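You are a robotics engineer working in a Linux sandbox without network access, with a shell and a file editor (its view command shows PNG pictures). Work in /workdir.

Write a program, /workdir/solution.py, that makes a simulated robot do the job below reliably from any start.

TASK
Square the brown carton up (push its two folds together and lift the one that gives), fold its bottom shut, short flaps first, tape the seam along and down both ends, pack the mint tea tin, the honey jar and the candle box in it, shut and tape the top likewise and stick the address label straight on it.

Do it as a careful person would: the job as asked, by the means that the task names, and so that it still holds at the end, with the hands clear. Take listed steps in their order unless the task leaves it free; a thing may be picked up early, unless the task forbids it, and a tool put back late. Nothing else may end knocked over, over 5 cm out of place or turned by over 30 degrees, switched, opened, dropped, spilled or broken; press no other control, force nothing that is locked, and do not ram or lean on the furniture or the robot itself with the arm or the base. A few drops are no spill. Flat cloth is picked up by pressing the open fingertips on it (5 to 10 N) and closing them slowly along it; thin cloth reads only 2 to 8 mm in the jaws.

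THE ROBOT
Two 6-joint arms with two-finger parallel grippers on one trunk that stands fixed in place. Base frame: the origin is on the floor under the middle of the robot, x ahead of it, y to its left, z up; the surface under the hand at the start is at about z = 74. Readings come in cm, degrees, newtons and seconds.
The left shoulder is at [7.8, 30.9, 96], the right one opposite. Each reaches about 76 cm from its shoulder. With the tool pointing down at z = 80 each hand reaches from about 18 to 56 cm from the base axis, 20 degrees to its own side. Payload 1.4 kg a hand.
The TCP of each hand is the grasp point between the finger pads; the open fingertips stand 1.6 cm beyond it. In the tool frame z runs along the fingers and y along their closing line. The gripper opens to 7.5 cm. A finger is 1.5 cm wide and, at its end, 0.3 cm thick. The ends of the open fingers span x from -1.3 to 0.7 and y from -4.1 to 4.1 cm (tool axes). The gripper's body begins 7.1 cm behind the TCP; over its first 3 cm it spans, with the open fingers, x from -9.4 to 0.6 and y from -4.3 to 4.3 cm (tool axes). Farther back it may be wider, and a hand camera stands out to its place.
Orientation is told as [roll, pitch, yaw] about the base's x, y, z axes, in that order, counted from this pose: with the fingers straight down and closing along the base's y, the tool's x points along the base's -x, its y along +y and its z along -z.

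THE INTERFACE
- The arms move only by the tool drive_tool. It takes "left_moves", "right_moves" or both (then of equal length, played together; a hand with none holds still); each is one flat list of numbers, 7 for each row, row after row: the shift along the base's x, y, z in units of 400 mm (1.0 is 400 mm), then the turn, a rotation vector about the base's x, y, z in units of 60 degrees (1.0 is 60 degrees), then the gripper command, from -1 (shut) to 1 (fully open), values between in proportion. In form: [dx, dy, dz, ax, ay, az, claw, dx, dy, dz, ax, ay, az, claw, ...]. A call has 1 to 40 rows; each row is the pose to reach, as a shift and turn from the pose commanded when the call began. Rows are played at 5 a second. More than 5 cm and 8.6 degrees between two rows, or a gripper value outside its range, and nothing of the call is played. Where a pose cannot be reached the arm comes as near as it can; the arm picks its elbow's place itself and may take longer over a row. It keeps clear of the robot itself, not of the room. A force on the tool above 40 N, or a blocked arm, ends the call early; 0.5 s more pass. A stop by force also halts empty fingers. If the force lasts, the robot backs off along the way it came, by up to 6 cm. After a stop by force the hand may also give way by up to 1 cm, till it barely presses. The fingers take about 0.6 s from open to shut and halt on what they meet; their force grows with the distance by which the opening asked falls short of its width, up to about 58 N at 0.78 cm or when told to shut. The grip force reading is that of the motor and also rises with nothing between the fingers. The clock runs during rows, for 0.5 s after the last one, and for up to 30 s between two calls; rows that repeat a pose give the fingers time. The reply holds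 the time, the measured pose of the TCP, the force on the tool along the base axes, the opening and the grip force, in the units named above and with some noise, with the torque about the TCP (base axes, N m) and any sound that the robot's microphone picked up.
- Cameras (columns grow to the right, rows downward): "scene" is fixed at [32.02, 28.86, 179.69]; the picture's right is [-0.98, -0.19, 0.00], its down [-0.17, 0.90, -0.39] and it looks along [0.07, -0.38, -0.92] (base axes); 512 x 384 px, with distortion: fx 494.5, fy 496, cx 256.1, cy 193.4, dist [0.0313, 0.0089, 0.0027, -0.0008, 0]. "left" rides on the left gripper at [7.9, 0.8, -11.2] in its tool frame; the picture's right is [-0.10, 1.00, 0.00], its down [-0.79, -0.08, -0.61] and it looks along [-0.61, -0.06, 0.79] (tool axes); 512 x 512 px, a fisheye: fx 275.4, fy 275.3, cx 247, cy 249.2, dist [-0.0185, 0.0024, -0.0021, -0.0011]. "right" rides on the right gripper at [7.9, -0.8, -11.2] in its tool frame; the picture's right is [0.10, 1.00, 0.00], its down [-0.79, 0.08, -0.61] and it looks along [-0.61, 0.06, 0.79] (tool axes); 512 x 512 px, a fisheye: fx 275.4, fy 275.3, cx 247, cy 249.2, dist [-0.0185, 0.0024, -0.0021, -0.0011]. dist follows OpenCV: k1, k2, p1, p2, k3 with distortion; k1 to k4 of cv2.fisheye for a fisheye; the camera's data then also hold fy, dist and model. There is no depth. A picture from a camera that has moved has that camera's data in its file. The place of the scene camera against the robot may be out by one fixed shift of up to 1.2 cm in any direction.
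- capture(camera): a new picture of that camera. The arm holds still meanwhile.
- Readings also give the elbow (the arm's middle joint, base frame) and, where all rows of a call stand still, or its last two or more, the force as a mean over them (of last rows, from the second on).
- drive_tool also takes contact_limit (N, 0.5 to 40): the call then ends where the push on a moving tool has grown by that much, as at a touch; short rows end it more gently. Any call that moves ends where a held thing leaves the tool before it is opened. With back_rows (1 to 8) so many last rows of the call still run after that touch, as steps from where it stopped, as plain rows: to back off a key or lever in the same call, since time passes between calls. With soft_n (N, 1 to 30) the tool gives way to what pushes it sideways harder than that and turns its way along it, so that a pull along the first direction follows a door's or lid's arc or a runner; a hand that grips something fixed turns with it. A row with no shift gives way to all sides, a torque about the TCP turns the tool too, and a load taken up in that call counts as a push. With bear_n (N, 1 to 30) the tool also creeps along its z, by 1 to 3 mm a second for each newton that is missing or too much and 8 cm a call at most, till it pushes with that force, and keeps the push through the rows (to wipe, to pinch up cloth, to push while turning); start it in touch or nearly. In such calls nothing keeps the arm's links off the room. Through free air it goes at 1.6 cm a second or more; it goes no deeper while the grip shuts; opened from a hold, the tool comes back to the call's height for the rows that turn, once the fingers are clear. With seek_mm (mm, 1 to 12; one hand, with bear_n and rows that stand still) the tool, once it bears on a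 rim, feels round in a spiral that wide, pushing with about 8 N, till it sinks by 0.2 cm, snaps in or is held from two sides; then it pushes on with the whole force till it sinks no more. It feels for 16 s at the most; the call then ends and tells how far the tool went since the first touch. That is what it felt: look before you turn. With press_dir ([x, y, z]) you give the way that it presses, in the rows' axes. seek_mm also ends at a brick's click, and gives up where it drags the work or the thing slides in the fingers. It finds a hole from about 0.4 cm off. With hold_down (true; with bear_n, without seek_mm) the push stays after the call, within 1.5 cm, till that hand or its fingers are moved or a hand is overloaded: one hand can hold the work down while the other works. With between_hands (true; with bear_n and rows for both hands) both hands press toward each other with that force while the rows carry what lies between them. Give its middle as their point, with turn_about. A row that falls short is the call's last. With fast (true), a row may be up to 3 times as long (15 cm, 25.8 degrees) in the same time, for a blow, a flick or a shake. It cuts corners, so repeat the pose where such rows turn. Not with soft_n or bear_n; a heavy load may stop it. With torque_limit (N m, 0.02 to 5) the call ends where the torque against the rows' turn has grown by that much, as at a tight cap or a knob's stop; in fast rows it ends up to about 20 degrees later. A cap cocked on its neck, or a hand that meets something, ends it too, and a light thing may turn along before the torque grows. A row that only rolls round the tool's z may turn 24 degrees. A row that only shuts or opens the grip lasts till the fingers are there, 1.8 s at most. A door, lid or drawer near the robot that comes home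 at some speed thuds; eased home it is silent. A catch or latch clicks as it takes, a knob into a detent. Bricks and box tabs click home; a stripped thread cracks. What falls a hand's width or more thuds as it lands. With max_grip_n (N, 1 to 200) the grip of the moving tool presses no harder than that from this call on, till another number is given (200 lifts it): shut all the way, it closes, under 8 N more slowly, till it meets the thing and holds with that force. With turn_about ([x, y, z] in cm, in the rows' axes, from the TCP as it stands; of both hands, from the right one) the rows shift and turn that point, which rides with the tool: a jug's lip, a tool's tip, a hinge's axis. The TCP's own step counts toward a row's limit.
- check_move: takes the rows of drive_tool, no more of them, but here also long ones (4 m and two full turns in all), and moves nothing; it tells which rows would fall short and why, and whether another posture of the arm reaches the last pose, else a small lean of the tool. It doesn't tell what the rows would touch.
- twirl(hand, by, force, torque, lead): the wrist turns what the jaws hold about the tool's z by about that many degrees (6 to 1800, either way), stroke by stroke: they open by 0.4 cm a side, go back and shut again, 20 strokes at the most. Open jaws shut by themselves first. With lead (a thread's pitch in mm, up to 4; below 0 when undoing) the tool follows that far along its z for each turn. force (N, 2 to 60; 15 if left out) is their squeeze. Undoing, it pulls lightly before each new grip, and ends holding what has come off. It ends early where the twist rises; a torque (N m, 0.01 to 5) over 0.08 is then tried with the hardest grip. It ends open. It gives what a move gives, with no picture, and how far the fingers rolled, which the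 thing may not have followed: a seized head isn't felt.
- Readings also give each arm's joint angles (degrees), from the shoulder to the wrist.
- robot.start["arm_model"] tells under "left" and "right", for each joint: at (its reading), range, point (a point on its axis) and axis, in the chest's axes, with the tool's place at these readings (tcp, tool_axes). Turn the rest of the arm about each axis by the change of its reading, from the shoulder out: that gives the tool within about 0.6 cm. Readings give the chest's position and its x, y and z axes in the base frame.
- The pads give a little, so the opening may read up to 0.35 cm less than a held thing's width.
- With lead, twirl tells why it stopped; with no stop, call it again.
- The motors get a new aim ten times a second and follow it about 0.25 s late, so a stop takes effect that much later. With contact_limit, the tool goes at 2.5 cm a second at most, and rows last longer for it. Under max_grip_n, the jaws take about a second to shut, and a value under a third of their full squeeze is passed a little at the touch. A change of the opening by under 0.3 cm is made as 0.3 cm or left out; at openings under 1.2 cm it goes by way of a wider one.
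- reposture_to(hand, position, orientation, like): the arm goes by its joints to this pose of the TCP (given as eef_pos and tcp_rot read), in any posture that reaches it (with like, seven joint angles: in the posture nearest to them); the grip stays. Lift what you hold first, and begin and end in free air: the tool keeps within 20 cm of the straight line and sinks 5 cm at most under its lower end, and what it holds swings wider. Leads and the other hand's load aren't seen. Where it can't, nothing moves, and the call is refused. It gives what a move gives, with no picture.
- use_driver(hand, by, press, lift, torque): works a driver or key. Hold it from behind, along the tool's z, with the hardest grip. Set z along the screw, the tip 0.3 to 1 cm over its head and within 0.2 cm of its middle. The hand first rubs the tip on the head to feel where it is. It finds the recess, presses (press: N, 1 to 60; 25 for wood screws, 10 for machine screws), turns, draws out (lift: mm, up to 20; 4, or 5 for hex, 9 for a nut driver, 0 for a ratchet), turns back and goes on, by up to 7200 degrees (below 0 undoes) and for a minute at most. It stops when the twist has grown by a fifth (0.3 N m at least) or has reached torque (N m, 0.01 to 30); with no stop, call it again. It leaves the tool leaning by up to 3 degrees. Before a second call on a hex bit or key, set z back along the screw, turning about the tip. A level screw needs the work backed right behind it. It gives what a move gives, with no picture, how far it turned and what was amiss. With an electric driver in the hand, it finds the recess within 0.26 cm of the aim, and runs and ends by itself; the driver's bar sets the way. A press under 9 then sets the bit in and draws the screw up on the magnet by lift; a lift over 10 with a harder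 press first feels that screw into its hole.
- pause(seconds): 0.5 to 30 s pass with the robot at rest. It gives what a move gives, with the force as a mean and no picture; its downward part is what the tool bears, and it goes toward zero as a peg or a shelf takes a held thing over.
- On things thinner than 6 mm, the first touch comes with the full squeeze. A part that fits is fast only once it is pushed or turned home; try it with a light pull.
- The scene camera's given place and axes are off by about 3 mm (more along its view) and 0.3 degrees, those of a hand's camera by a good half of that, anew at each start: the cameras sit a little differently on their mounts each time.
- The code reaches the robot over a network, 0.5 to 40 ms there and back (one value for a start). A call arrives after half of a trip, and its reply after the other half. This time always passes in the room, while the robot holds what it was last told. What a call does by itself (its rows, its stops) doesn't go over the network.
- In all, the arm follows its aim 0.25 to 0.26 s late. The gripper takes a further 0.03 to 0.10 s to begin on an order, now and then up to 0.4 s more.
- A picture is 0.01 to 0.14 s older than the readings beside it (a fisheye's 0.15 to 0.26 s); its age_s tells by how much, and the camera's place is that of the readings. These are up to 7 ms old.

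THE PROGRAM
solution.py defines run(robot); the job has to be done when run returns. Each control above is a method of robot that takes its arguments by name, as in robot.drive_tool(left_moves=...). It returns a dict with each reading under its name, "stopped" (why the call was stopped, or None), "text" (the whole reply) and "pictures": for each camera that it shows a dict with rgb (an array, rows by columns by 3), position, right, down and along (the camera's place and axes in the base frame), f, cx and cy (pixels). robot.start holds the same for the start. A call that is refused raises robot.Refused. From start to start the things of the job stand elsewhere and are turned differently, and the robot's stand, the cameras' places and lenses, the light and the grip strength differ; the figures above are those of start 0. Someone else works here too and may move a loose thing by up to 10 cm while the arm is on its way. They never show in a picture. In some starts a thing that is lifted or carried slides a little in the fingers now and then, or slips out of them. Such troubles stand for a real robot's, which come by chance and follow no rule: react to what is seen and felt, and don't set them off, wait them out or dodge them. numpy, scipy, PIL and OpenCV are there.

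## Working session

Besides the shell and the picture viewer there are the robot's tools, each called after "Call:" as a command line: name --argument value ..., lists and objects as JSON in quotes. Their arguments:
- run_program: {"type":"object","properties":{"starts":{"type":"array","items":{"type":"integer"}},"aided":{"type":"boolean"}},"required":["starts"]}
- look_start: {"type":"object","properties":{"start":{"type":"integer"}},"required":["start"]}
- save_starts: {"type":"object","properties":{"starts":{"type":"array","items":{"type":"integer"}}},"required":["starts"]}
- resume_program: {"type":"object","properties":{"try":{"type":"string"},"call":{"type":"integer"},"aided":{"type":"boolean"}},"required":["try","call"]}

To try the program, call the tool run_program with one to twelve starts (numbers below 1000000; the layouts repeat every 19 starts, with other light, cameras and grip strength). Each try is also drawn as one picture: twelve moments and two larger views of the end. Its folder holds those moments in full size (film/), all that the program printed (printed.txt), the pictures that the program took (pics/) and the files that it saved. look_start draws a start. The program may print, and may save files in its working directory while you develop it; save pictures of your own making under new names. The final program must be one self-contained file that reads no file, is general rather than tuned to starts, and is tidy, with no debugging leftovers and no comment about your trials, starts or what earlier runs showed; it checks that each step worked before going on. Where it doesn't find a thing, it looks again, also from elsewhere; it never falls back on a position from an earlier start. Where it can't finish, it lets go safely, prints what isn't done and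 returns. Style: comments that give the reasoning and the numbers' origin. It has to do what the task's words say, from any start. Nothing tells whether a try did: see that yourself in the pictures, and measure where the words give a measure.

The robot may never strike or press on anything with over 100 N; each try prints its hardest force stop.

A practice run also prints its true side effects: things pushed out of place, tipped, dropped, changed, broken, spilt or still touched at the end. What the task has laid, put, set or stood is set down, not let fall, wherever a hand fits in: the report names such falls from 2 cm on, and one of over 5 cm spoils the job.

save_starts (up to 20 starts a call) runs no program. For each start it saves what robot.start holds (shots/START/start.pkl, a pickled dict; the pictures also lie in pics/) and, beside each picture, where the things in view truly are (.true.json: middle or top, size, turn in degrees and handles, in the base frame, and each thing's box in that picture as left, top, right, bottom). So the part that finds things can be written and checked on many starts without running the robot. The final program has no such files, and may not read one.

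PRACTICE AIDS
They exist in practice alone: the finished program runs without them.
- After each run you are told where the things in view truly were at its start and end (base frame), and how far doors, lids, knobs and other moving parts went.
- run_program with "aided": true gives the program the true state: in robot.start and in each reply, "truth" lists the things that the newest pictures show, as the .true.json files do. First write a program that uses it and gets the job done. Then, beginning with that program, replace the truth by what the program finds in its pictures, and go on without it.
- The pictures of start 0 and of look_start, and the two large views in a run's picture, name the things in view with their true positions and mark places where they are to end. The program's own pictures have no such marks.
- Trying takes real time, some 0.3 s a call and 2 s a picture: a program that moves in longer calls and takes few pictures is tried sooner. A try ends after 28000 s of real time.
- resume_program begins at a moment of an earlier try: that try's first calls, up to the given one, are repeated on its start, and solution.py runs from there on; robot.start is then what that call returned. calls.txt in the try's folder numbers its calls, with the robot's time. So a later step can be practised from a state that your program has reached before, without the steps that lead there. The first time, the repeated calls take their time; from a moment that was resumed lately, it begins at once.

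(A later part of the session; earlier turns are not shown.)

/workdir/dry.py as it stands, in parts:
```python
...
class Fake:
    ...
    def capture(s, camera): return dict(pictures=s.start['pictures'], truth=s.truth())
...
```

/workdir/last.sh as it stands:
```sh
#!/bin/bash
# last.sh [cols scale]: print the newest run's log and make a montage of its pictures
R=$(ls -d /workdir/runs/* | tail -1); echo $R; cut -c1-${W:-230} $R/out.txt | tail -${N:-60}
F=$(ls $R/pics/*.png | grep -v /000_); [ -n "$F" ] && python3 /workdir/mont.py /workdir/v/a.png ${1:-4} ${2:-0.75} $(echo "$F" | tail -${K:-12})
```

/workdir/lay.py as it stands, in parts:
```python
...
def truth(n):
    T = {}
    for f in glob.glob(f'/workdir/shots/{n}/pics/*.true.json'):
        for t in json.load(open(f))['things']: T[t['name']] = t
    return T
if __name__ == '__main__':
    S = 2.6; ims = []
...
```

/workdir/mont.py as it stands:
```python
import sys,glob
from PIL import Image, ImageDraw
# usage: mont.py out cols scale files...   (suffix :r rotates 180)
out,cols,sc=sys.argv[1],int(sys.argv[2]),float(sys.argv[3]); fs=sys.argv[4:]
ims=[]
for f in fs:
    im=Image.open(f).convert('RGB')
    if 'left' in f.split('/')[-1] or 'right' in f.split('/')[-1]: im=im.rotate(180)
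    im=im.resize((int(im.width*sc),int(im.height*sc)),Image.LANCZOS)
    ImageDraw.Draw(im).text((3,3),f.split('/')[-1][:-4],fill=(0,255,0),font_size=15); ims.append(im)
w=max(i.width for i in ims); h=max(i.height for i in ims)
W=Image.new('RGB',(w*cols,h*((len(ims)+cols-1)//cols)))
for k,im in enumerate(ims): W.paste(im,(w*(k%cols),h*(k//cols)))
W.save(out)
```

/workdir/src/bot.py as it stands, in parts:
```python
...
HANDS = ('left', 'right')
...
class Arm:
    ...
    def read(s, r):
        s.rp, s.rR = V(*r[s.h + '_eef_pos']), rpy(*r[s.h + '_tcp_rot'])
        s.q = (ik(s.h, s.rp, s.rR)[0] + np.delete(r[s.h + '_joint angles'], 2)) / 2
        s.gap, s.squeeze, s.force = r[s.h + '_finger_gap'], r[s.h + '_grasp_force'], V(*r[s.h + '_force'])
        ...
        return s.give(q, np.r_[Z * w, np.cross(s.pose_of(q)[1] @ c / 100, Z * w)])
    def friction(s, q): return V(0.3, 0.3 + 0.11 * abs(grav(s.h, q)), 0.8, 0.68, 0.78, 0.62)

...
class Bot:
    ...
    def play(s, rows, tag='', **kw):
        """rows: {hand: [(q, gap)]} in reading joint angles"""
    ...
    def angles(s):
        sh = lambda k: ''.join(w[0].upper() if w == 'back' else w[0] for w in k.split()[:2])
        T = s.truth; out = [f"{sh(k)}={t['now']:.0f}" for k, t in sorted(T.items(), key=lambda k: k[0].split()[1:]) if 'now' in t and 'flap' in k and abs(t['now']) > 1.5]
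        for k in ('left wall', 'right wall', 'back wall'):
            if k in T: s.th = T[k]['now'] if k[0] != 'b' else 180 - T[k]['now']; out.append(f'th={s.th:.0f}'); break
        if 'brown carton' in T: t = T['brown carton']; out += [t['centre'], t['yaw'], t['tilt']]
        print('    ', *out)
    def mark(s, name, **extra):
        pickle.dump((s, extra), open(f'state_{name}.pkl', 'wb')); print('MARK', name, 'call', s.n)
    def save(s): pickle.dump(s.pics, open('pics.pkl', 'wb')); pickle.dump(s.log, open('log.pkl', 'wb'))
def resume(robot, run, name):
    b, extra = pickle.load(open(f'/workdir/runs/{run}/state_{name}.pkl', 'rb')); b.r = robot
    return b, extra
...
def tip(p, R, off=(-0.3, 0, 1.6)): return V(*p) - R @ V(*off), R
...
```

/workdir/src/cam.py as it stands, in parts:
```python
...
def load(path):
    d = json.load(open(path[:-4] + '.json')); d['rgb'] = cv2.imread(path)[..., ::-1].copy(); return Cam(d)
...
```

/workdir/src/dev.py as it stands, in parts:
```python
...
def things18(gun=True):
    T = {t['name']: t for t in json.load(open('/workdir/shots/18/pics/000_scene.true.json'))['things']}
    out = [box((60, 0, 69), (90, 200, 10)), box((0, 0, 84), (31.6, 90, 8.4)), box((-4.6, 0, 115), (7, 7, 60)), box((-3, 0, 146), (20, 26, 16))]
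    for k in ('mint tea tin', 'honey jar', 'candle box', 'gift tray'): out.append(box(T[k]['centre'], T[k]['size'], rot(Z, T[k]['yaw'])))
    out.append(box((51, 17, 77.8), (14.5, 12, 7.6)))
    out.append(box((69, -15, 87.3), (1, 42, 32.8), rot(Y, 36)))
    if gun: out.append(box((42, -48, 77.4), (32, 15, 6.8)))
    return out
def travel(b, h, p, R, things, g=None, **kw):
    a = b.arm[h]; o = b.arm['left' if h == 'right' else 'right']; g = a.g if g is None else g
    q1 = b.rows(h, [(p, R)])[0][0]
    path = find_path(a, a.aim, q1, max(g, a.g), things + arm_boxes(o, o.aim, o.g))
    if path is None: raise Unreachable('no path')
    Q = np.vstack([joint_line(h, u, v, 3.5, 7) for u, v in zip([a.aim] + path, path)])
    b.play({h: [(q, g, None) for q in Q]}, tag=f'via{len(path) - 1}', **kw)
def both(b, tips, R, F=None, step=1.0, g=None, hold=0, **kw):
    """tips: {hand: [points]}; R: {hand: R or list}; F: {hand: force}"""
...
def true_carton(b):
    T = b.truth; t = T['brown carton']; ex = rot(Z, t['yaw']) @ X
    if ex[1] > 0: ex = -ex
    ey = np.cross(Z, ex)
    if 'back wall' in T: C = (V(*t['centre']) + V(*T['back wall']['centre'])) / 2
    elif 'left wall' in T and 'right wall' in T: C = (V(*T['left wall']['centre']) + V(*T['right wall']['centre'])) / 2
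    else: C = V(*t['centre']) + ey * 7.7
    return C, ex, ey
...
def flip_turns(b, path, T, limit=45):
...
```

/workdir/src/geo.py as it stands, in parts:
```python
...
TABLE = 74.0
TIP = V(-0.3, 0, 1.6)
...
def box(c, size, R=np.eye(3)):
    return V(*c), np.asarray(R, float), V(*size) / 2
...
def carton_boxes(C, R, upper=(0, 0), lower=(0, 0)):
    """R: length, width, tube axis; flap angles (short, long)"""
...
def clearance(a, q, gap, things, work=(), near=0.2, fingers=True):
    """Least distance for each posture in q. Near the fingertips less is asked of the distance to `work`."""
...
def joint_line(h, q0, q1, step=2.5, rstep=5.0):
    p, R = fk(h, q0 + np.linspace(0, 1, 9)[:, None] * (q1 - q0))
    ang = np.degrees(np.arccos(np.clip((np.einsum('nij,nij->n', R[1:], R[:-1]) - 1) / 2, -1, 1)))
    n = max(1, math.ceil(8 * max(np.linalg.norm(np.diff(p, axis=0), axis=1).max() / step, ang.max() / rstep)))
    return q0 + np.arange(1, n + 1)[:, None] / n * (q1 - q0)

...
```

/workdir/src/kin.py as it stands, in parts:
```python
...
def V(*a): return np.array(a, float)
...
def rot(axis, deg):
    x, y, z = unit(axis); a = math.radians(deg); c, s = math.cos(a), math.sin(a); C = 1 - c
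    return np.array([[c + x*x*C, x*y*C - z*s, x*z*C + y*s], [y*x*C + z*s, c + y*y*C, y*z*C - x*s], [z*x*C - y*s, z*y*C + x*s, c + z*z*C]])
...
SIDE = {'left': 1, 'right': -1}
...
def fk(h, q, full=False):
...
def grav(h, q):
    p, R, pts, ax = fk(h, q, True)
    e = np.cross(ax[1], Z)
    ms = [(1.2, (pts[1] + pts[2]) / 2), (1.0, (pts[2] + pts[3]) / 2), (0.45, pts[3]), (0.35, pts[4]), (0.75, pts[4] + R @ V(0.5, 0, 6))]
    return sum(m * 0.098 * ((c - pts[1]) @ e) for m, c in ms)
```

View /workdir/v/a.png

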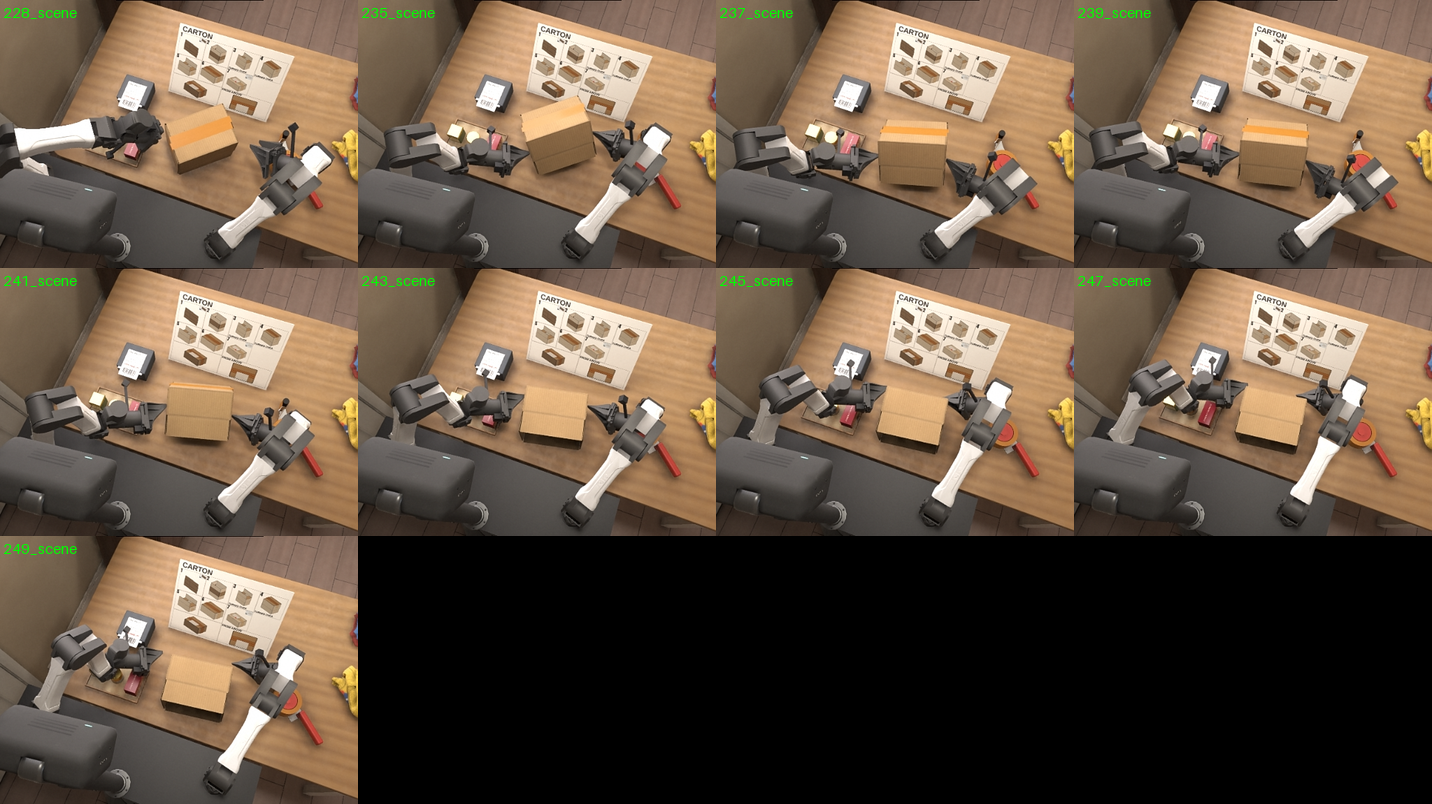

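```bash
cd /workdir && python3 - <<'EOF'
import re
s = open('lay.py').read()
s = s.replace("""    return T
""", """    if 'brown carton' not in T:
        t = T.get('brown carton back wall') or T['brown carton left wall']; ey = -V(*t['axis']); ex = np.cross(ey, Z)
        T['brown carton'] = dict(centre=list(V(*t['centre']) - ex * (15.1 if 'back' in t['name'] else -3.5)), yaw=np.degrees(np.arctan2(ex[1], ex[0])))
    return T
""")
open('lay.py', 'w').write(s)
EOF
python3 lay.py
```

```text
(no output)
```

View /workdir/v/a.png

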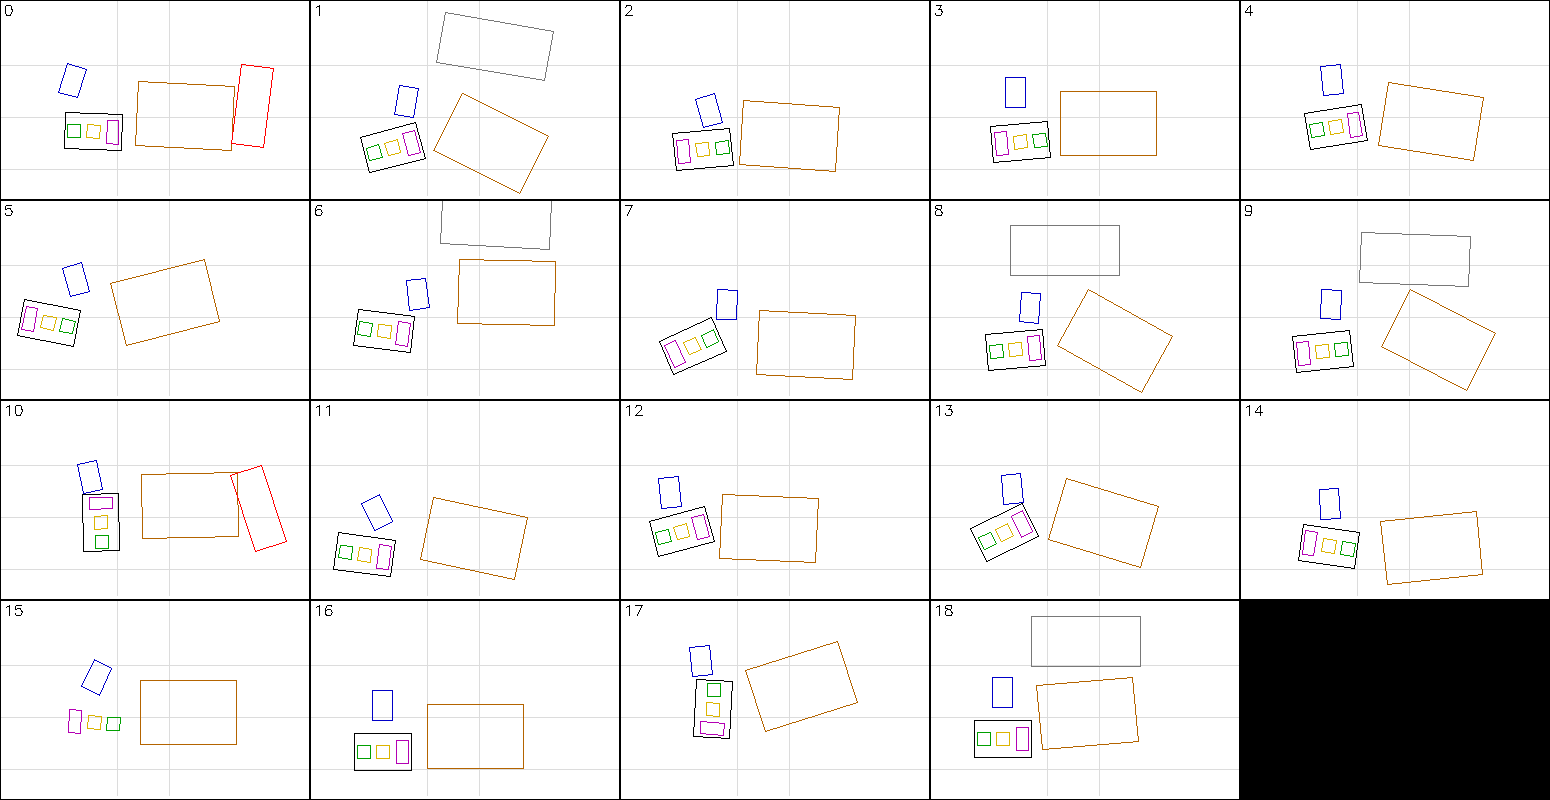

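```bash
cd /workdir && python3 - <<'EOF'
import pickle, sys, glob; sys.path.insert(0,'src')
from bot import *
for h,q,c,F,T in pickle.load(open('runs/048_start18/log.pkl','rb')):
    if h=='left': print(h[0], q.round(0), (q-c).round(1), F)
EOF
cat fitm.py | head -40; grep -n "" runs/048_start18/calls.txt | sed -n '172,176p' | cut -c1-200
```

```text
l [ 56.  27. 157. -72.  68. -62.] [-0.1 -0.7  1.2  3.6 -1.5 -0.6] [-0.3  2.2  1.8]
l [ 55.  29. 151. -68.  68. -62.] [ 0.4 -1.   1.7  1.4  0.3  1.1] [-4.5  4.2  3.1]
l [ 55.  29. 151. -68.  68. -62.] [ 0.4 -0.5  2.4  3.2 -0.3  1.3] [-4.8  6.1  2.7]
l [ 55.  29. 151. -68.  68. -62.] [ 0.5 -0.2  3.1  5.  -0.7  1.6] [-7.3  8.   4.8]
l [ 54.  17. 156. -71.  72. -62.] [ 0.5  1.8  1.1  6.2 -0.7  1.7] [-0.7  2.2 -4.8]
l [ 55.  12. 164. -75.  73. -62.] [-1.1  1.4  0.7  5.1  1.   0.2] [ 1.   5.8 -4.3]
l [ 52.  13. 160. -68.  66. -65.] [-0.9 -0.7  2.8 -2.3  2.3  0.2] [-6.5 13.9  4.9]
l [ 49.  18. 157. -71.  76. -87.] [-1.1 -1.5  2.   0.8  2.7  1.1] [-3.4 10.   4.1]
l [ 40.  24. 151. -67.  67. -91.] [-0.9 -0.5  2.2  1.4  4.3  1.1] [-4.4  7.7  2.5]
l [ 34.  33. 143. -69.  58. -95.] [-0.1 -0.9  0.8  0.8  1.6  0.7] [-2.4  1.7  3.7]
l [ 30.  44. 136. -71.  53. -97.] [ 0.3 -1.1  0.8  1.1  0.9  0.6] [-2.9  0.2  2.9]
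l [ 25.  44. 141. -72.  53. -98.] [ 0.3  1.8 -0.4  0.4  0.9  0.8] [ 2.3 -2.  -4.9]
import sys,pickle; sys.path.insert(0,'src')
from kin import *
from scipy.optimize import least_squares
np.set_printoptions(precision=2,suppress=True,linewidth=200)
def grav(h,q):
    p,R,pts,ax=fk(h,q,True)
    ms=[(1.2,(pts[1]+pts[2])/2,1),(1.0,(pts[2]+pts[3])/2,2),(0.45,pts[3],3),(0.35,pts[4],4),(0.75,pts[4]+R@V(0.5,0,6),5)]
    return np.array([sum(np.cross(c-pts[j],-Z*m*0.098)@ax[j] for m,c,k in ms if k>=j) for j in range(6)])
def fit(h,rs,use,show=True):
    Q=np.array([ik(h,r['p'],r['R'])[0] for r in rs]); E=np.array([ik(h,*r['cmd'])[0] for r in rs])-Q
    G=np.array([grav(h,q) for q in Q])
    names=dict(off=6,t=3,rb=3,cam=3,camp=3,sag=6,back=6,gain=6); sig=dict(off=20,t=20,rb=10,cam=1,camp=0.4,sag=5,back=2,gain=5)
    def un(x):
        d={k:np.zeros(n) for k,n in names.items()}; i=0
        for k in use: d[k]=x[i:i+names[k]]; i+=names[k]
        return d
    def f(x):
        d=un(x); out=[]
        for r,q,e,g in zip(rs,Q,E,G):
            p,R=fk(h,q+d['off']+d['sag']*g+d['back']*np.sign(e)+d['gain']*(q-V(0,20,90,50,90,0))/100); b=V(6,30*SIDE[h],96); Rb=from_rotvec(d['rb'])
            p=b+Rb@(p-b)+d['t']+R@d['camp']; R=Rb@R@from_rotvec(d['cam'])
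            out.append(np.r_[(p-r['p']-r['dp']),rotvec(R@(from_rotvec(r['w'])@r['R']).T)*0.4])
        return np.r_[np.ravel(out),np.concatenate([d[k]/sig[k]*0.2 for k in use])]
    s=least_squares(f,np.zeros(sum(names[k] for k in use)),loss='soft_l1',f_scale=0.4); d=un(s.x); r=s.fun[:6*len(rs)].reshape(-1,6)
    if show: print('  ',h,'rms',r.std(0)*[1,1,1,2.5,2.5,2.5],' '.join(f'{k}={d[k]}' for k in use))
    return d,r
if __name__=='__main__':
  for use in [['off'],['off','t'],['off','t','cam','camp'],['off','t','cam','camp','sag'],['off','t','cam','camp','back']]:
    print(use)
    for h in ('right','left'):
      for run in sys.argv[1:]:
        res=pickle.load(open(f'runs/{run}/cal.pkl','rb'))
        fit(h,[r for r in res if r['h']==h and r['n']>90],use)
172:172 385.7 s drive_tool
173:173 390.1 s drive_tool
174:174 392.0 s drive_tool
175:175 392.7 s drive_tool
176:176 393.4 s drive_tool
```

```bash
cd /workdir && cat > src/exp.py <<'EOF'
from dev import *
def run(robot):
    b = Bot(robot); data = []
    T = [box((60, 0, 76), (90, 200, 24)), box((0, 0, 84), (31.6, 90, 8.4)), box((-4.6, 0, 115), (7, 7, 60)), box((-3, 0, 146), (20, 26, 16)), box((75, -15, 90), (30, 70, 28))]
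    rng = np.random.default_rng(0)
    for a in b.arm.values(): a.bias = 0 * a.bias; a.friction = lambda q: np.zeros(6)
    try:
        for i in range(12):
            Q = {}
            for h in HANDS:
                a = b.arm[h]; W = T + [box((40, -30 * SIDE[h], 100), (120, 60, 120))]
                while True:
                    q = rng.uniform([-30, -10, 45, -75, 25, -100], [50, 70, 160, 78, 155, 100])
                    if fk(h, q)[0][2] < 112 and clearance(a, q, 0, W)[0] > 5 and (clearance(a, joint_line(h, a.aim, q), 0, W) > min(2, clearance(a, a.aim, 0, W)[0] - 0.5)).all(): break
                Q[h] = q
            s = rng.choice([-1, 1], 6)
            for sg in (s, -s):
                b.play({h: [(q, 0, None) for q in np.vstack([joint_line(h, b.arm[h].aim, Q[h] - sg * 5, 3.5, 7), joint_line(h, Q[h] - sg * 5, Q[h], 1.5, 3)])] for h in HANDS})
                q1 = {h: b.arm[h].q.copy() for h in HANDS}
                b.play({h: [(Q[h], 0, None)] * 3 for h in HANDS})
                for h in HANDS: data.append((h, Q[h], sg, q1[h], b.arm[h].q.copy()))
    finally: pickle.dump(data, open('fr.pkl', 'wb'))
EOF
python3 dry.py
```

```text
DRY OK
```

Call:
run_program --starts '[18,3,27]' --aided true

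```text
start 18: the program ran to its end; ended at 122 s after 49 calls; force stops 0; side effects: none; picture: runs/049_start18/film.png
truly, at the start (base frame, cm): brown carton middle [40.7, -8.1, 74.2], turned -85.0 degrees; mint tea tin middle [31.5, 24.4, 78.0], turned -90.0 degrees; brown carton inside top [36.5, -8.5, 81.8], turned -85.0 degrees; honey jar middle [31.5, 17.0, 77.8], turned -90.0 degrees; candle box middle [31.5, 9.6, 77.1], turned 0.0 degrees; address label middle [49.4, 17.0, 81.5], turned -90.0 degrees; brown carton front bottom flap middle [32.1, -8.8, 74.2], turned to 0.0 degrees (shut 90.0, open 0.0); brown carton left bottom flap middle [32.2, -5.3, 74.8], turned to 0.0 degrees (shut 90.0, open 0.0); brown carton left wall middle [40.4, -4.6, 74.8], turned to 2.0 degrees (shut 90.0, open 0.0); brown carton back bottom flap middle [33.3, -23.8, 75.1], turned to 0.0 degrees (shut 90.0, open 0.0); brown carton back wall middle [41.9, -23.1, 75.1], turned to 178.0 degrees (shut 90.0, open 0.0); brown carton left top flap middle [48.7, -4.0, 74.8], turned to 0.0 degrees (shut 90.0, open 0.0); brown carton front top flap middle [49.3, -7.4, 74.2], turned to 0.0 degrees (shut 90.0, open 0.0); brown carton back top flap middle [50.5, -22.4, 75.1], turned to 0.0 degrees (shut 90.0, open 0.0); gift tray middle [31.5, 17.0, 74.7], turned -90.0 degrees; leaflet middle [69.0, -15.0, 87.3], turned -90.0 degrees
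truly, at the end (base frame, cm): brown carton middle [40.7, -8.1, 74.2], turned -85.0 degrees; mint tea tin middle [31.5, 24.4, 78.0], turned -90.0 degrees; brown carton inside top [36.5, -8.5, 81.8], turned -85.0 degrees; honey jar middle [31.5, 17.0, 77.8], turned -90.0 degrees; candle box middle [31.5, 9.6, 77.1], turned 0.0 degrees; address label middle [49.4, 17.0, 81.5], turned -90.0 degrees; label feeder middle [52.0, 17.0, 77.7], turned -90.0 degrees; gift tray middle [31.5, 17.0, 74.7], turned -90.0 degrees; brown carton left wall middle [40.4, -4.6, 74.8], turned to 2.0 degrees (shut 90.0, open 0.0); brown carton left top flap middle [48.7, -4.0, 74.8], turned to 0.0 degrees (shut 90.0, open 0.0); brown carton front top flap middle [49.3, -7.4, 74.2], turned to 0.0 degrees (shut 90.0, open 0.0); brown carton back wall middle [41.9, -23.1, 75.1], turned to 178.0 degrees (shut 90.0, open 0.0); brown carton back top flap middle [50.5, -22.4, 75.1], turned to 0.0 degrees (shut 90.0, open 0.0); brown carton left bottom flap middle [32.2, -5.3, 74.8], turned to 0.0 degrees (shut 90.0, open 0.0); brown carton front bottom flap middle [32.1, -8.8, 74.2], turned to 0.0 degrees (shut 90.0, open 0.0); leaflet middle [69.0, -15.0, 87.3], turned -90.0 degrees
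truly, parts that move: brown carton front bottom flap turns from 90 (shut) to 0 (open) degrees: 0 at the start, 0 to 0 on the way, 0 at the end; brown carton left bottom flap turns from 90 (shut) to 0 (open) degrees: 0 at the start, 0 to 0 on the way, 0 at the end; brown carton left wall turns from 90 (shut) to 0 (open) degrees: 2 at the start, 2 to 2 on the way, 2 at the end; brown carton back bottom flap turns from 90 (shut) to 0 (open) degrees: 0 at the start, 0 to 0 on the way, 0 at the end; brown carton back wall turns from 90 (shut) to 0 (open) degrees: 178 at the start, 178 to 178 on the way, 178 at the end; brown carton left top flap turns from 90 (shut) to 0 (open) degrees: 0 at the start, 0 to 0 on the way, 0 at the end; brown carton front top flap turns from 90 (shut) to 0 (open) degrees: 0 at the start, 0 to 0 on the way, 0 at the end; brown carton back top flap turns from 90 (shut) to 0 (open) degrees: 0 at the start, 0 to 0 on the way, 0 at the end
wall 76

start 3: the program ran to its end; ended at 124 s after 49 calls; force stops 0; side effects: none; picture: runs/049_start3/film.png
truly, at the start (base frame, cm): brown carton middle [37.5, -16.0, 74.2], turned -90.0 degrees; mint tea tin middle [31.1, 2.7, 78.0], turned 95.0 degrees; brown carton inside top [33.3, -16.0, 81.8], turned -90.0 degrees; honey jar middle [30.4, 10.1, 77.8], turned 95.0 degrees; candle box middle [29.7, 17.5, 77.1], turned -175.0 degrees; address label middle [49.4, 12.0, 81.5], turned -90.0 degrees; gift tray middle [30.4, 10.1, 74.7], turned 95.0 degrees; brown carton back wall middle [37.5, -31.0, 75.1], turned to 178.0 degrees (shut 90.0, open 0.0); brown carton back bottom flap middle [28.9, -31.0, 75.1], turned to 0.0 degrees (shut 90.0, open 0.0); brown carton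 right wall middle [37.5, -34.5, 74.4], turned to 2.0 degrees (shut 90.0, open 0.0); brown carton front bottom flap middle [28.9, -16.0, 74.2], turned to 0.0 degrees (shut 90.0, open 0.0); brown carton left wall middle [37.5, -12.5, 74.8], turned to 2.0 degrees (shut 90.0, open 0.0); brown carton back top flap middle [46.2, -31.0, 75.1], turned to 0.0 degrees (shut 90.0, open 0.0); brown carton right bottom flap middle [29.3, -34.5, 74.4], turned to -0.0 degrees (shut 90.0, open 0.0); brown carton left bottom flap middle [29.3, -12.5, 74.8], turned to 0.0 degrees (shut 90.0, open 0.0); brown carton front top flap middle [46.2, -16.0, 74.2], turned to 0.0 degrees (shut 90.0, open 0.0)
truly, at the end (base frame, cm): brown carton middle [37.5, -16.0, 74.2], turned -90.0 degrees; mint tea tin middle [31.1, 2.7, 78.0], turned 95.0 degrees; brown carton inside top [33.3, -16.0, 81.8], turned -90.0 degrees; honey jar middle [30.4, 10.1, 77.8], turned 95.0 degrees; candle box middle [29.7, 17.5, 77.1], turned -175.0 degrees; address label middle [49.4, 12.0, 81.5], turned -90.0 degrees; label feeder middle [52.0, 12.0, 77.7], turned -90.0 degrees; gift tray middle [30.4, 10.1, 74.7], turned 95.0 degrees; brown carton left top flap middle [45.8, -12.5, 74.8], turned to 0.0 degrees (shut 90.0, open 0.0); brown carton left wall middle [37.5, -12.5, 74.8], turned to 2.0 degrees (shut 90.0, open 0.0); brown carton front top flap middle [46.2, -16.0, 74.2], turned to 0.0 degrees (shut 90.0, open 0.0); brown carton left bottom flap middle [29.3, -12.5, 74.8], turned to 0.0 degrees (shut 90.0, open 0.0); brown carton front bottom flap middle [28.9, -16.0, 74.2], turned to 0.0 degrees (shut 90.0, open 0.0); leaflet middle [69.0, -20.0, 87.3], turned -90.0 degrees; brown carton back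 top flap middle [46.2, -31.0, 75.1], turned to 0.0 degrees (shut 90.0, open 0.0); brown carton back wall middle [37.5, -31.0, 75.1], turned to 178.0 degrees (shut 90.0, open 0.0)
truly, parts that move: brown carton back wall turns from 90 (shut) to 0 (open) degrees: 178 at the start, 178 to 178 on the way, 178 at the end; brown carton back bottom flap turns from 90 (shut) to 0 (open) degrees: 0 at the start, 0 to 0 on the way, 0 at the end; brown carton right wall turns from 90 (shut) to 0 (open) degrees: 2 at the start, 2 to 2 on the way, 2 at the end; brown carton front bottom flap turns from 90 (shut) to 0 (open) degrees: 0 at the start, 0 to 0 on the way, 0 at the end; brown carton left wall turns from 90 (shut) to 0 (open) degrees: 2 at the start, 2 to 2 on the way, 2 at the end; brown carton back top flap turns from 90 (shut) to 0 (open) degrees: 0 at the start, 0 to 0 on the way, 0 at the end; brown carton right bottom flap turns from 90 (shut) to 0 (open) degrees: -0 at the start, -0 to -0 on the way, -0 at the end; brown carton left bottom flap turns from 90 (shut) to 0 (open) degrees: 0 at the start, 0 to 0 on the way, 0 at the end
wall 77

start 27: the program ran to its end; ended at 124 s after 49 calls; force stops 0; side effects: none; picture: runs/049_start27/film.png
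truly, at the start (base frame, cm): mint tea tin middle [26.8, 19.5, 78.0], turned -85.0 degrees; brown carton inside top [30.8, -17.6, 81.8], turned -119.0 degrees; honey jar middle [27.4, 12.1, 77.8], turned -85.0 degrees; candle box middle [28.1, 4.8, 77.1], turned 5.0 degrees; address label middle [43.6, 6.5, 81.5], turned -94.0 degrees; brown carton left wall middle [36.2, -16.6, 74.8], turned to 2.0 degrees (shut 90.0, open 0.0); gift tray middle [27.4, 12.1, 74.7], turned -85.0 degrees; brown carton left bottom flap middle [29.0, -12.6, 74.8], turned to 0.0 degrees (shut 90.0, open 0.0); brown carton front bottom flap middle [26.9, -15.5, 74.2], turned to 0.0 degrees (shut 90.0, open 0.0); brown carton left top flap middle [43.4, -20.7, 74.8], turned to 0.0 degrees (shut 90.0, open 0.0); brown carton front top flap middle [42.0, -23.9, 74.2], turned to 0.0 degrees (shut 90.0, open 0.0); brown carton back wall middle [27.1, -32.8, 75.1], turned to 178.0 degrees (shut 90.0, open 0.0); brown carton back bottom flap middle [19.6, -28.5, 75.1], turned to 0.0 degrees (shut 90.0, open 0.0); brown carton back top flap middle [34.6, -37.0, 75.1], turned to 0.0 degrees (shut 90.0, open 0.0); label feeder middle [46.2, 6.4, 77.7], turned -94.0 degrees; leaflet middle [65.5, -7.0, 87.3], turned -90.0 degrees
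truly, at the end (base frame, cm): mint tea tin middle [26.8, 19.5, 78.0], turned -85.0 degrees; brown carton inside top [30.8, -17.6, 81.8], turned -119.0 degrees; honey jar middle [27.4, 12.1, 77.8], turned -85.0 degrees; candle box middle [28.1, 4.8, 77.1], turned 5.0 degrees; address label middle [43.6, 6.5, 81.5], turned -94.0 degrees; label feeder middle [46.2, 6.4, 77.7], turned -94.0 degrees; gift tray middle [27.4, 12.1, 74.7], turned -85.0 degrees; brown carton left wall middle [36.2, -16.6, 74.8], turned to 2.0 degrees (shut 90.0, open 0.0); leaflet middle [65.5, -7.0, 87.3], turned -90.0 degrees; brown carton left top flap middle [43.4, -20.7, 74.8], turned to 0.0 degrees (shut 90.0, open 0.0); brown carton left bottom flap middle [29.0, -12.6, 74.8], turned to 0.0 degrees (shut 90.0, open 0.0); brown carton front top flap middle [42.0, -23.9, 74.2], turned to 0.0 degrees (shut 90.0, open 0.0); brown carton front bottom flap middle [26.9, -15.5, 74.2], turned to 0.0 degrees (shut 90.0, open 0.0); brown carton back wall middle [27.1, -32.8, 75.1], turned to 178.0 degrees (shut 90.0, open 0.0); brown carton back top flap middle [34.6, -37.0, 75.1], turned to 0.0 degrees (shut 90.0, open 0.0); brown carton back bottom flap middle [19.6, -28.5, 75.1], turned to 0.0 degrees (shut 90.0, open 0.0)
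truly, parts that move: brown carton left wall turns from 90 (shut) to 0 (open) degrees: 2 at the start, 2 to 2 on the way, 2 at the end; brown carton left bottom flap turns from 90 (shut) to 0 (open) degrees: 0 at the start, 0 to 0 on the way, 0 at the end; brown carton front bottom flap turns from 90 (shut) to 0 (open) degrees: 0 at the start, 0 to 0 on the way, 0 at the end; brown carton left top flap turns from 90 (shut) to 0 (open) degrees: 0 at the start, 0 to 0 on the way, 0 at the end; brown carton front top flap turns from 90 (shut) to 0 (open) degrees: 0 at the start, 0 to 0 on the way, 0 at the end; brown carton back wall turns from 90 (shut) to 0 (open) degrees: 178 at the start, 178 to 178 on the way, 178 at the end; brown carton back bottom flap turns from 90 (shut) to 0 (open) degrees: 0 at the start, 0 to 0 on the way, 0 at the end; brown carton back top flap turns from 90 (shut) to 0 (open) degrees: 0 at the start, 0 to 0 on the way, 0 at the end
wall 77
```

```bash
cd /workdir && cat > fitf.py <<'EOF'
import pickle, sys; sys.path.insert(0,'src')
from bot import *
from fitm import grav as G
for run in ('049_start18','049_start3','049_start27'):
    D = pickle.load(open(f'runs/{run}/fr.pkl','rb'))
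    for h in HANDS:
        d = [x for x in D if x[0]==h]; Q = np.array([x[1] for x in d]); S = np.array([x[2] for x in d]); E1 = np.array([x[3] for x in d]) - Q; E = np.array([x[4] for x in d]) - Q
        g = np.array([G(h,q) for q in Q]); out=[]
        for j in range(6):
            A = np.column_stack([-S[:,j], -S[:,j]*abs(g[:,j]), g[:,j], np.ones(len(Q))])
            c = np.linalg.lstsq(np.vstack([A, np.eye(4)*0.1]), np.r_[E[:,j],np.zeros(4)], rcond=None)[0]
            out.append(f'{c[0]:5.2f}{c[1]:5.2f}{c[2]:5.2f}{c[3]:5.2f} r{(A@c-E[:,j]).std():.2f} s{abs(E1-E)[:,j].max():.1f}')
        print(run[-2:], h[0], ' |'.join(out))
print(abs(g).max(0))
EOF
python3 fitf.py
```

```text
18 l  0.25 0.00 0.00-0.03 r0.14 s0.1 | 0.22 0.12 0.03 0.00 r0.21 s0.2 | 0.99-0.04-0.05 0.32 r0.33 s0.4 | 0.43 0.41 0.04 0.18 r0.27 s1.1 | 0.70 0.97 0.27-0.07 r0.14 s0.4 | 0.50-0.63 0.82 0.01 r0.22 s0.9
18 r  0.35 0.00 0.00-0.06 r0.12 s0.1 | 0.40 0.09-0.01 0.20 r0.18 s0.1 | 0.15 0.12-0.03 0.31 r0.23 s0.1 | 0.51 0.39-0.07-0.02 r0.30 s0.3 | 0.66 1.07 0.24-0.10 r0.17 s0.5 | 0.70-0.38 0.62 0.00 r0.25 s0.7
t3 l  0.27 0.00 0.00-0.04 r0.10 s0.1 | 0.16 0.11 0.01 0.16 r0.15 s0.4 |-0.34 0.20-0.04 0.39 r0.26 s0.4 | 0.52 0.18-0.02-0.05 r0.25 s0.5 | 0.44 1.34 0.35 0.03 r0.12 s0.4 | 0.55-0.31 1.42 0.05 r0.15 s0.3
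t3 r  0.39 0.00 0.00 0.07 r0.13 s0.0 | 0.58 0.04 0.02-0.02 r0.17 s0.2 | 0.72 0.02 0.07-0.33 r0.23 s0.4 | 0.54 0.40-0.07 0.12 r0.21 s0.5 | 0.48 1.42 0.44-0.00 r0.13 s0.5 | 0.42-0.31 0.60-0.04 r0.16 s0.3
27 l  0.26 0.00 0.00-0.01 r0.11 s0.2 | 0.13 0.12 0.00 0.06 r0.19 s0.3 | 0.74 0.01 0.29-1.43 r0.32 s0.2 | 0.47 0.49-0.13 0.10 r0.27 s0.4 | 0.59 1.47 0.42 0.02 r0.14 s0.6 | 0.57-0.25 0.56 0.03 r0.13 s0.4
27 r  0.35 0.00 0.00 0.07 r0.08 s0.1 | 0.06 0.14 0.06-0.23 r0.13 s0.1 | 0.09 0.13 0.13-0.61 r0.17 s0.3 | 0.53 0.41-0.09 0.08 r0.23 s0.4 | 0.54 1.06 0.30 0.03 r0.09 s0.4 | 0.56-1.26 1.15-0.00 r0.19 s0.4
[0.   9.13 5.89 1.18 0.39 0.04]
```

```bash
cd /workdir && python3 - <<'EOF'
s = open('src/bot.py').read()
s = s.replace("def friction(s, q): return V(0.3, 0.3 + 0.11 * abs(grav(s.h, q)), 0.8, 0.68, 0.78, 0.62)",
 "def friction(s, q): return V(0.3, 0.25, 0.3, 0.5, 0.58, 0.55) + V(0, 0.11, 0.11, 0.4, 1.2, 0) * abs(weight(s.h, q))")
open('src/bot.py', 'w').write(s)
open('src/kin.py', 'a').write('''
def weight(h, q):
    p, R, pts, ax = fk(h, q, True)
    ms = [(1.2, (pts[1] + pts[2]) / 2), (1.0, (pts[2] + pts[3]) / 2), (0.45, pts[3]), (0.35, pts[4]), (0.75, pts[4] + R @ V(0.5, 0, 6))]
    return V(*[sum(0.098 * m * (ax[j][0] * (pts[j] - c)[1] + ax[j][1] * (c - pts[j])[0]) for m, c in ms[max(j - 1, 0):]) for j in range(6)])
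''')
open('src/dev.py', 'a').write('''
def roll_path(C0, yaw0, E, yaw1, w=2.3):
    """clamp points, yaw and whether the carton bears on the table; E: the edge about which it rolls"""
    ey = rot(Z, yaw1) @ Y; P0 = C0 - Z * w; out = [(P0, yaw0, 0)]; E = V(*E[:2], TABLE)
    for back, up in ((7.85, 12.3 - w), (5.2 + w, 7.85)):
        r = math.hypot(back, up); a0 = -math.degrees(math.atan2(back, up))
        arc = lambda a: E + (ey * math.sin(math.radians(a)) + Z * math.cos(math.radians(a))) * r
        out += [(out[-1][0] + Z * 2.5, out[-1][1], 0), (arc(a0) + Z * 2.5, yaw1, 0)] + [(arc(a0 + a), yaw1, 1) for a in range(0, 91, 15)]
    return out
CORNERS = np.array([(x, y, 1.6) for x in (-1.0, 0.4) for y in (-0.3, 0.3)])
def reach_of(R, n): return ((CORNERS - TIP) @ R.T @ n).max()
''')
EOF
cat > src/exp.py <<'EOF'
from dev import *
def run(robot):
    b, e = resume(robot, '047_start18', 'taped')
    try:
        T = things18(True); C, ex, ey = true_carton(b); Rc = np.column_stack([ex, ey, Z]); K = carton_boxes(C, Rc, (90, 90)); print(C, ex)
        yaw0 = math.degrees(math.atan2(ex[1], ex[0]))
        path = roll_path(C, yaw0, V(35, -17, 0), -85); P = flip_turns(b, [p[:2] for p in path], T)
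        ns = [rot(Z, p[1]) @ X for p in path]
        pt = lambda h, i, out=0: P[h][0][i] - ns[i] * SIDE[h] * (out + reach_of(P[h][1][i], ns[i] * SIDE[h])) - Z * 0.3 * path[i][2]
        for h in ('right', 'left'): travel(b, h, *tip(pt(h, 0, 3), P[h][1][0]), T + K, g=0)
        go = lambda I, F=6, out=0, step=0.7: both(b, {h: [pt(h, i, out) for i in I] for h in HANDS}, {h: [P[h][1][i] for i in I] for h in HANDS}, {h: [ns[i] * SIDE[h] * F - Z * 1.0 * path[i][2] * (F > 0) for i in I] for h in HANDS}, step=step)
        go([0], 0, 1.5, 0.3); go([0], 0, 0, 0.3); go([0], 3); go([0]); b.mark('clamp')
        for I in ([1, 2], [3], [4, 5, 6], [7, 8, 9], [10, 11], [12], [13, 14, 15], [16, 17, 18]): go(I); b.capture('scene')
        go([18], 0); go([18], 0, 3); b.capture('scene'); b.angles(); b.mark('upright')
    finally: b.save()
EOF
python3 dry.py
```

```text
  flip left ([30, 24, 21, 20, 21, 21, 28, 28, 28, 28, 28, 26, 26, 20, 21, 28, 28, 28, 28], 13, 1.8)
  flip right ([46, 46, 10, 21, 14, 14, 20, 20, 20, 20, 30, 21, 30, 20, 20, 20, 20, 20, 20], 2, 1.6)
MARK clamp call 177
MARK upright call 196
DRY OK
```

Call:
resume_program --try "047_start18" --call 171 --aided true

```text
start 18: the program ran to its end; ended at 409 s after 11 calls; force stops 0; side effects: parcel right is still touched; parcel left is still touched; picture: runs/050_start18/film.png
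truly, at the start (base frame, cm): brown carton middle [40.7, -8.1, 74.2], turned -85.0 degrees; mint tea tin middle [31.5, 24.4, 78.0], turned -90.0 degrees; brown carton inside top [36.5, -8.5, 81.8], turned -85.0 degrees; honey jar middle [31.5, 17.0, 77.8], turned -90.0 degrees; candle box middle [31.5, 9.6, 77.1], turned 0.0 degrees; address label middle [49.4, 17.0, 81.5], turned -90.0 degrees; brown carton front bottom flap middle [32.1, -8.8, 74.2], turned to 0.0 degrees (shut 90.0, open 0.0); brown carton left bottom flap middle [32.2, -5.3, 74.8], turned to 0.0 degrees (shut 90.0, open 0.0); brown carton left wall middle [40.4, -4.6, 74.8], turned to 2.0 degrees (shut 90.0, open 0.0); brown carton back bottom flap middle [33.3, -23.8, 75.1], turned to 0.0 degrees (shut 90.0, open 0.0); brown carton back wall middle [41.9, -23.1, 75.1], turned to 178.0 degrees (shut 90.0, open 0.0); brown carton left top flap middle [48.7, -4.0, 74.8], turned to 0.0 degrees (shut 90.0, open 0.0); brown carton front top flap middle [49.3, -7.4, 74.2], turned to 0.0 degrees (shut 90.0, open 0.0); brown carton back top flap middle [50.5, -22.4, 75.1], turned to 0.0 degrees (shut 90.0, open 0.0); gift tray middle [31.5, 17.0, 74.7], turned -90.0 degrees; leaflet middle [69.0, -15.0, 87.3], turned -90.0 degrees
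truly, at the end (base frame, cm): brown carton middle [19.4, -17.9, 86.4], turned -83.0 degrees; brown carton inside top [27.0, -17.0, 90.6], turned -83.0 degrees; candle box middle [31.5, 9.6, 77.1], turned 0.0 degrees; address label middle [49.4, 17.0, 81.5], turned -90.0 degrees; brown carton right wall middle [28.5, -28.4, 86.4], turned to 87.5 degrees (shut 90.0, open 0.0); brown carton left wall middle [25.7, -6.2, 86.4], turned to 87.5 degrees (shut 90.0, open 0.0); brown carton right top flap middle [28.4, -28.4, 78.2], turned to -0.0 degrees (shut 90.0, open 0.0); brown carton left top flap middle [25.7, -6.3, 78.2], turned to 1.3 degrees (shut 90.0, open 0.0); brown carton left bottom flap middle [26.0, -10.0, 90.2], turned to 98.6 degrees (shut 90.0, open 0.0); brown carton right bottom flap middle [28.1, -24.6, 90.5], turned to 94.6 degrees (shut 90.0, open 0.0); brown carton back wall middle [34.7, -16.7, 86.4], turned to 92.5 degrees (shut 90.0, open 0.0); brown carton back bottom flap middle [30.9, -17.1, 91.2], turned to 90.4 degrees (shut 90.0, open 0.0); brown carton front bottom flap middle [23.2, -17.5, 91.2], turned to 90.4 degrees (shut 90.0, open 0.0); brown carton back top flap middle [34.7, -16.7, 77.8], turned to 0.1 degrees (shut 90.0, open 0.0); brown carton front top flap middle [19.5, -17.9, 77.8], turned to 1.2 degrees (shut 90.0, open 0.0); gift tray middle [31.5, 17.0, 74.7], turned -90.0 degrees
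truly, parts that move: brown carton front bottom flap turns from 90 (shut) to 0 (open) degrees: 0 at the start, 0 to 90.4 on the way, 90.4 at the end; brown carton left bottom flap turns from 90 (shut) to 0 (open) degrees: 0 at the start, 0 to 99 on the way, 98.6 at the end; brown carton left wall turns from 90 (shut) to 0 (open) degrees: 2 at the start, 2 to 87.5 on the way, 87.5 at the end; brown carton back bottom flap turns from 90 (shut) to 0 (open) degrees: 0 at the start, 0 to 90.4 on the way, 90.4 at the end; brown carton back wall turns from 90 (shut) to 0 (open) degrees: 178 at the start, 92.5 to 178 on the way, 92.5 at the end; brown carton left top flap turns from 90 (shut) to 0 (open) degrees: 0 at the start, 0 to 1.3 on the way, 1.3 at the end; brown carton front top flap turns from 90 (shut) to 0 (open) degrees: 0 at the start, 0 to 1.6 on the way, 1.2 at the end; brown carton back top flap turns from 90 (shut) to 0 (open) degrees: 0 at the start, -0.5 to 0.1 on the way, 0.1 at the end
EXC
wall 28
```

```bash
cd /workdir && N=70 ./last.sh 5 0.6
```

```text
/workdir/runs/050_start18
[ 40.4 -13.8  86.4] [ 0.64 -0.77  0.  ]
  flip left ([30, 24, 21, 20, 21, 21, 28, 28, 28, 28, 28, 26, 26, 20, 21, 28, 28, 28, 28], 13, 1.8)
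  flip right ([46, 46, 10, 21, 14, 14, 20, 20, 20, 20, 30, 21, 30, 20, 20, 20, 20, 20, 20], 2, 1.6)
[172] via0 r 49.6 -26.8 84.2 e 1.0 -0.4 -1.4 r -2 -5 -0 F -7 7 1
[173] via1 l 30.0 -1.7 84.9 e -0.8 0.4 -1.1 r 2 2 -1 F -1 2 2
[174]  l 31.0 -2.8 84.9 e -0.0 0.0 0.0 r 0 -0 0 F -3 3 3
[174]  r 48.6 -25.6 84.2 e -0.1 -0.0 -0.1 r -0 0 -0 F 5 -4 -3
     lb=99 rb=95 fb=90 Bb=90 ft=2 th=88 [34.3, -18.5, 86.4] -50.0 90
[175]  l 32.0 -4.0 84.9 e -0.5 0.4 -0.8 r 2 1 0 F -4 5 3
[175]  r 47.6 -24.5 84.2 e 0.3 -0.5 -0.2 r -0 -1 -1 F 4 -7 -4
     lb=99 rb=95 fb=90 Bb=90 th=88 [34.1, -18.0, 86.4] -50.0 90
[176]  l 32.0 -4.0 84.9 e -0.5 0.4 -1.0 r 2 2 0 F -5 6 2
[176]  r 47.6 -24.5 84.2 e 0.3 -0.4 -0.3 r -0 -1 -1 F 6 -7 -2
     lb=99 rb=95 fb=90 Bb=90 th=88 [34.1, -18.0, 86.4] -50.0 90
[177]  l 32.0 -4.0 84.9 e -0.4 0.4 -1.0 r 2 2 0 F -7 8 2
[177]  r 47.6 -24.5 84.2 e 0.3 -0.3 -0.3 r -0 -1 -0 F 6 -6 -2
     lb=99 rb=95 fb=90 Bb=90 th=88 [34.1, -18.0, 86.4] -50.0 90
MARK clamp call 177
[178]  l 25.6 -4.7 87.1 e -0.1 -0.1 -0.2 r 0 1 -0 F 1 5 -5
[178]  r 28.0 -30.7 86.8 e 0.6 -0.1 -2.2 r -3 -6 0 F 2 -5 -6
     lb=99 rb=95 fb=90 Bb=90 th=88 [20.6, -18.1, 88.5] -82.0 97
[180]  l 25.9 -4.7 84.4 e 0.6 -0.0 -0.5 r 1 -0 1 F -2 5 3
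[180]  r 28.2 -30.8 84.2 e 0.2 0.1 0.1 r 1 -0 -1 F 3 -8 -2
     rb=95 lb=99 Bb=90 fb=90 th=88 [19.2, -17.9, 86.4] -84.0 90
[182]  l 34.6 -3.9 86.9 e -6.9 -0.5 -1.8 r -4 16 -11 F 2 3 -5
[182]  r 37.2 -29.9 86.9 e -7.9 -0.7 -2.4 r 4 -5 6 F 0 -3 1
   !! None ["right hand out of reach, approached as far as the arm can: row 4 (row 4: the arm would meet the robot's body; short by 0.4 cm and 3.0 degrees)"]
Traceback (most recent call last):
  File "solution.py", line 6, in run
    try: exp.run(robot)
         ~~~~~~~^^^^^^^
  File "/workdir/src/exp.py", line 13, in run
    for I in ([1, 2], [3], [4, 5, 6], [7, 8, 9], [10, 11], [12], [13, 14, 15], [16, 17, 18]): go(I); b.capture('scene')
                                                                                              ~~^^^
  File "/workdir/src/exp.py", line 11, in <lambda>
    go = lambda I, F=6, out=0, step=0.7: both(b, {h: [pt(h, i, out) for i in I] for h in HANDS}, {h: [P[h][1][i] for i in I] for h in HANDS}, {h: [ns[i] * SIDE[h] * F - Z * 1.0 * path[i][2] * (F > 0) for i in I] for h in HANDS}, s
                                         ~~~~^^^^^^^^^^^^^^^^^^^^^^^^^^^^^^^^^^^^^^^^^^^^^^^^^^^^^^^^^^^^^^^^^^^^^^^^^^^^^^^^^^^^^^^^^^^^^^^^^^^^^^^^^^^^^^^^^^^^^^^^^^^^^^^^^^^^^^^^^^^^^^^^^^^^^^^^^^^^^^^^^^^^^^^^^^^^^^^^^^^^^^^^^
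  File "/workdir/src/dev.py", line 28, in both
    b.play({h: v + v[-1:] * hold for h, v in rows.items()}, **kw); b.angles()
    ~~~~~~^^^^^^^^^^^^^^^^^^^^^^^^^^^^^^^^^^^^^^^^^^^^^^^^^^^^^^^
  File "/workdir/src/bot.py", line 101, in play
    raise Stopped(s.last['stopped'] or 'out of reach')
bot.Stopped: out of reach
```

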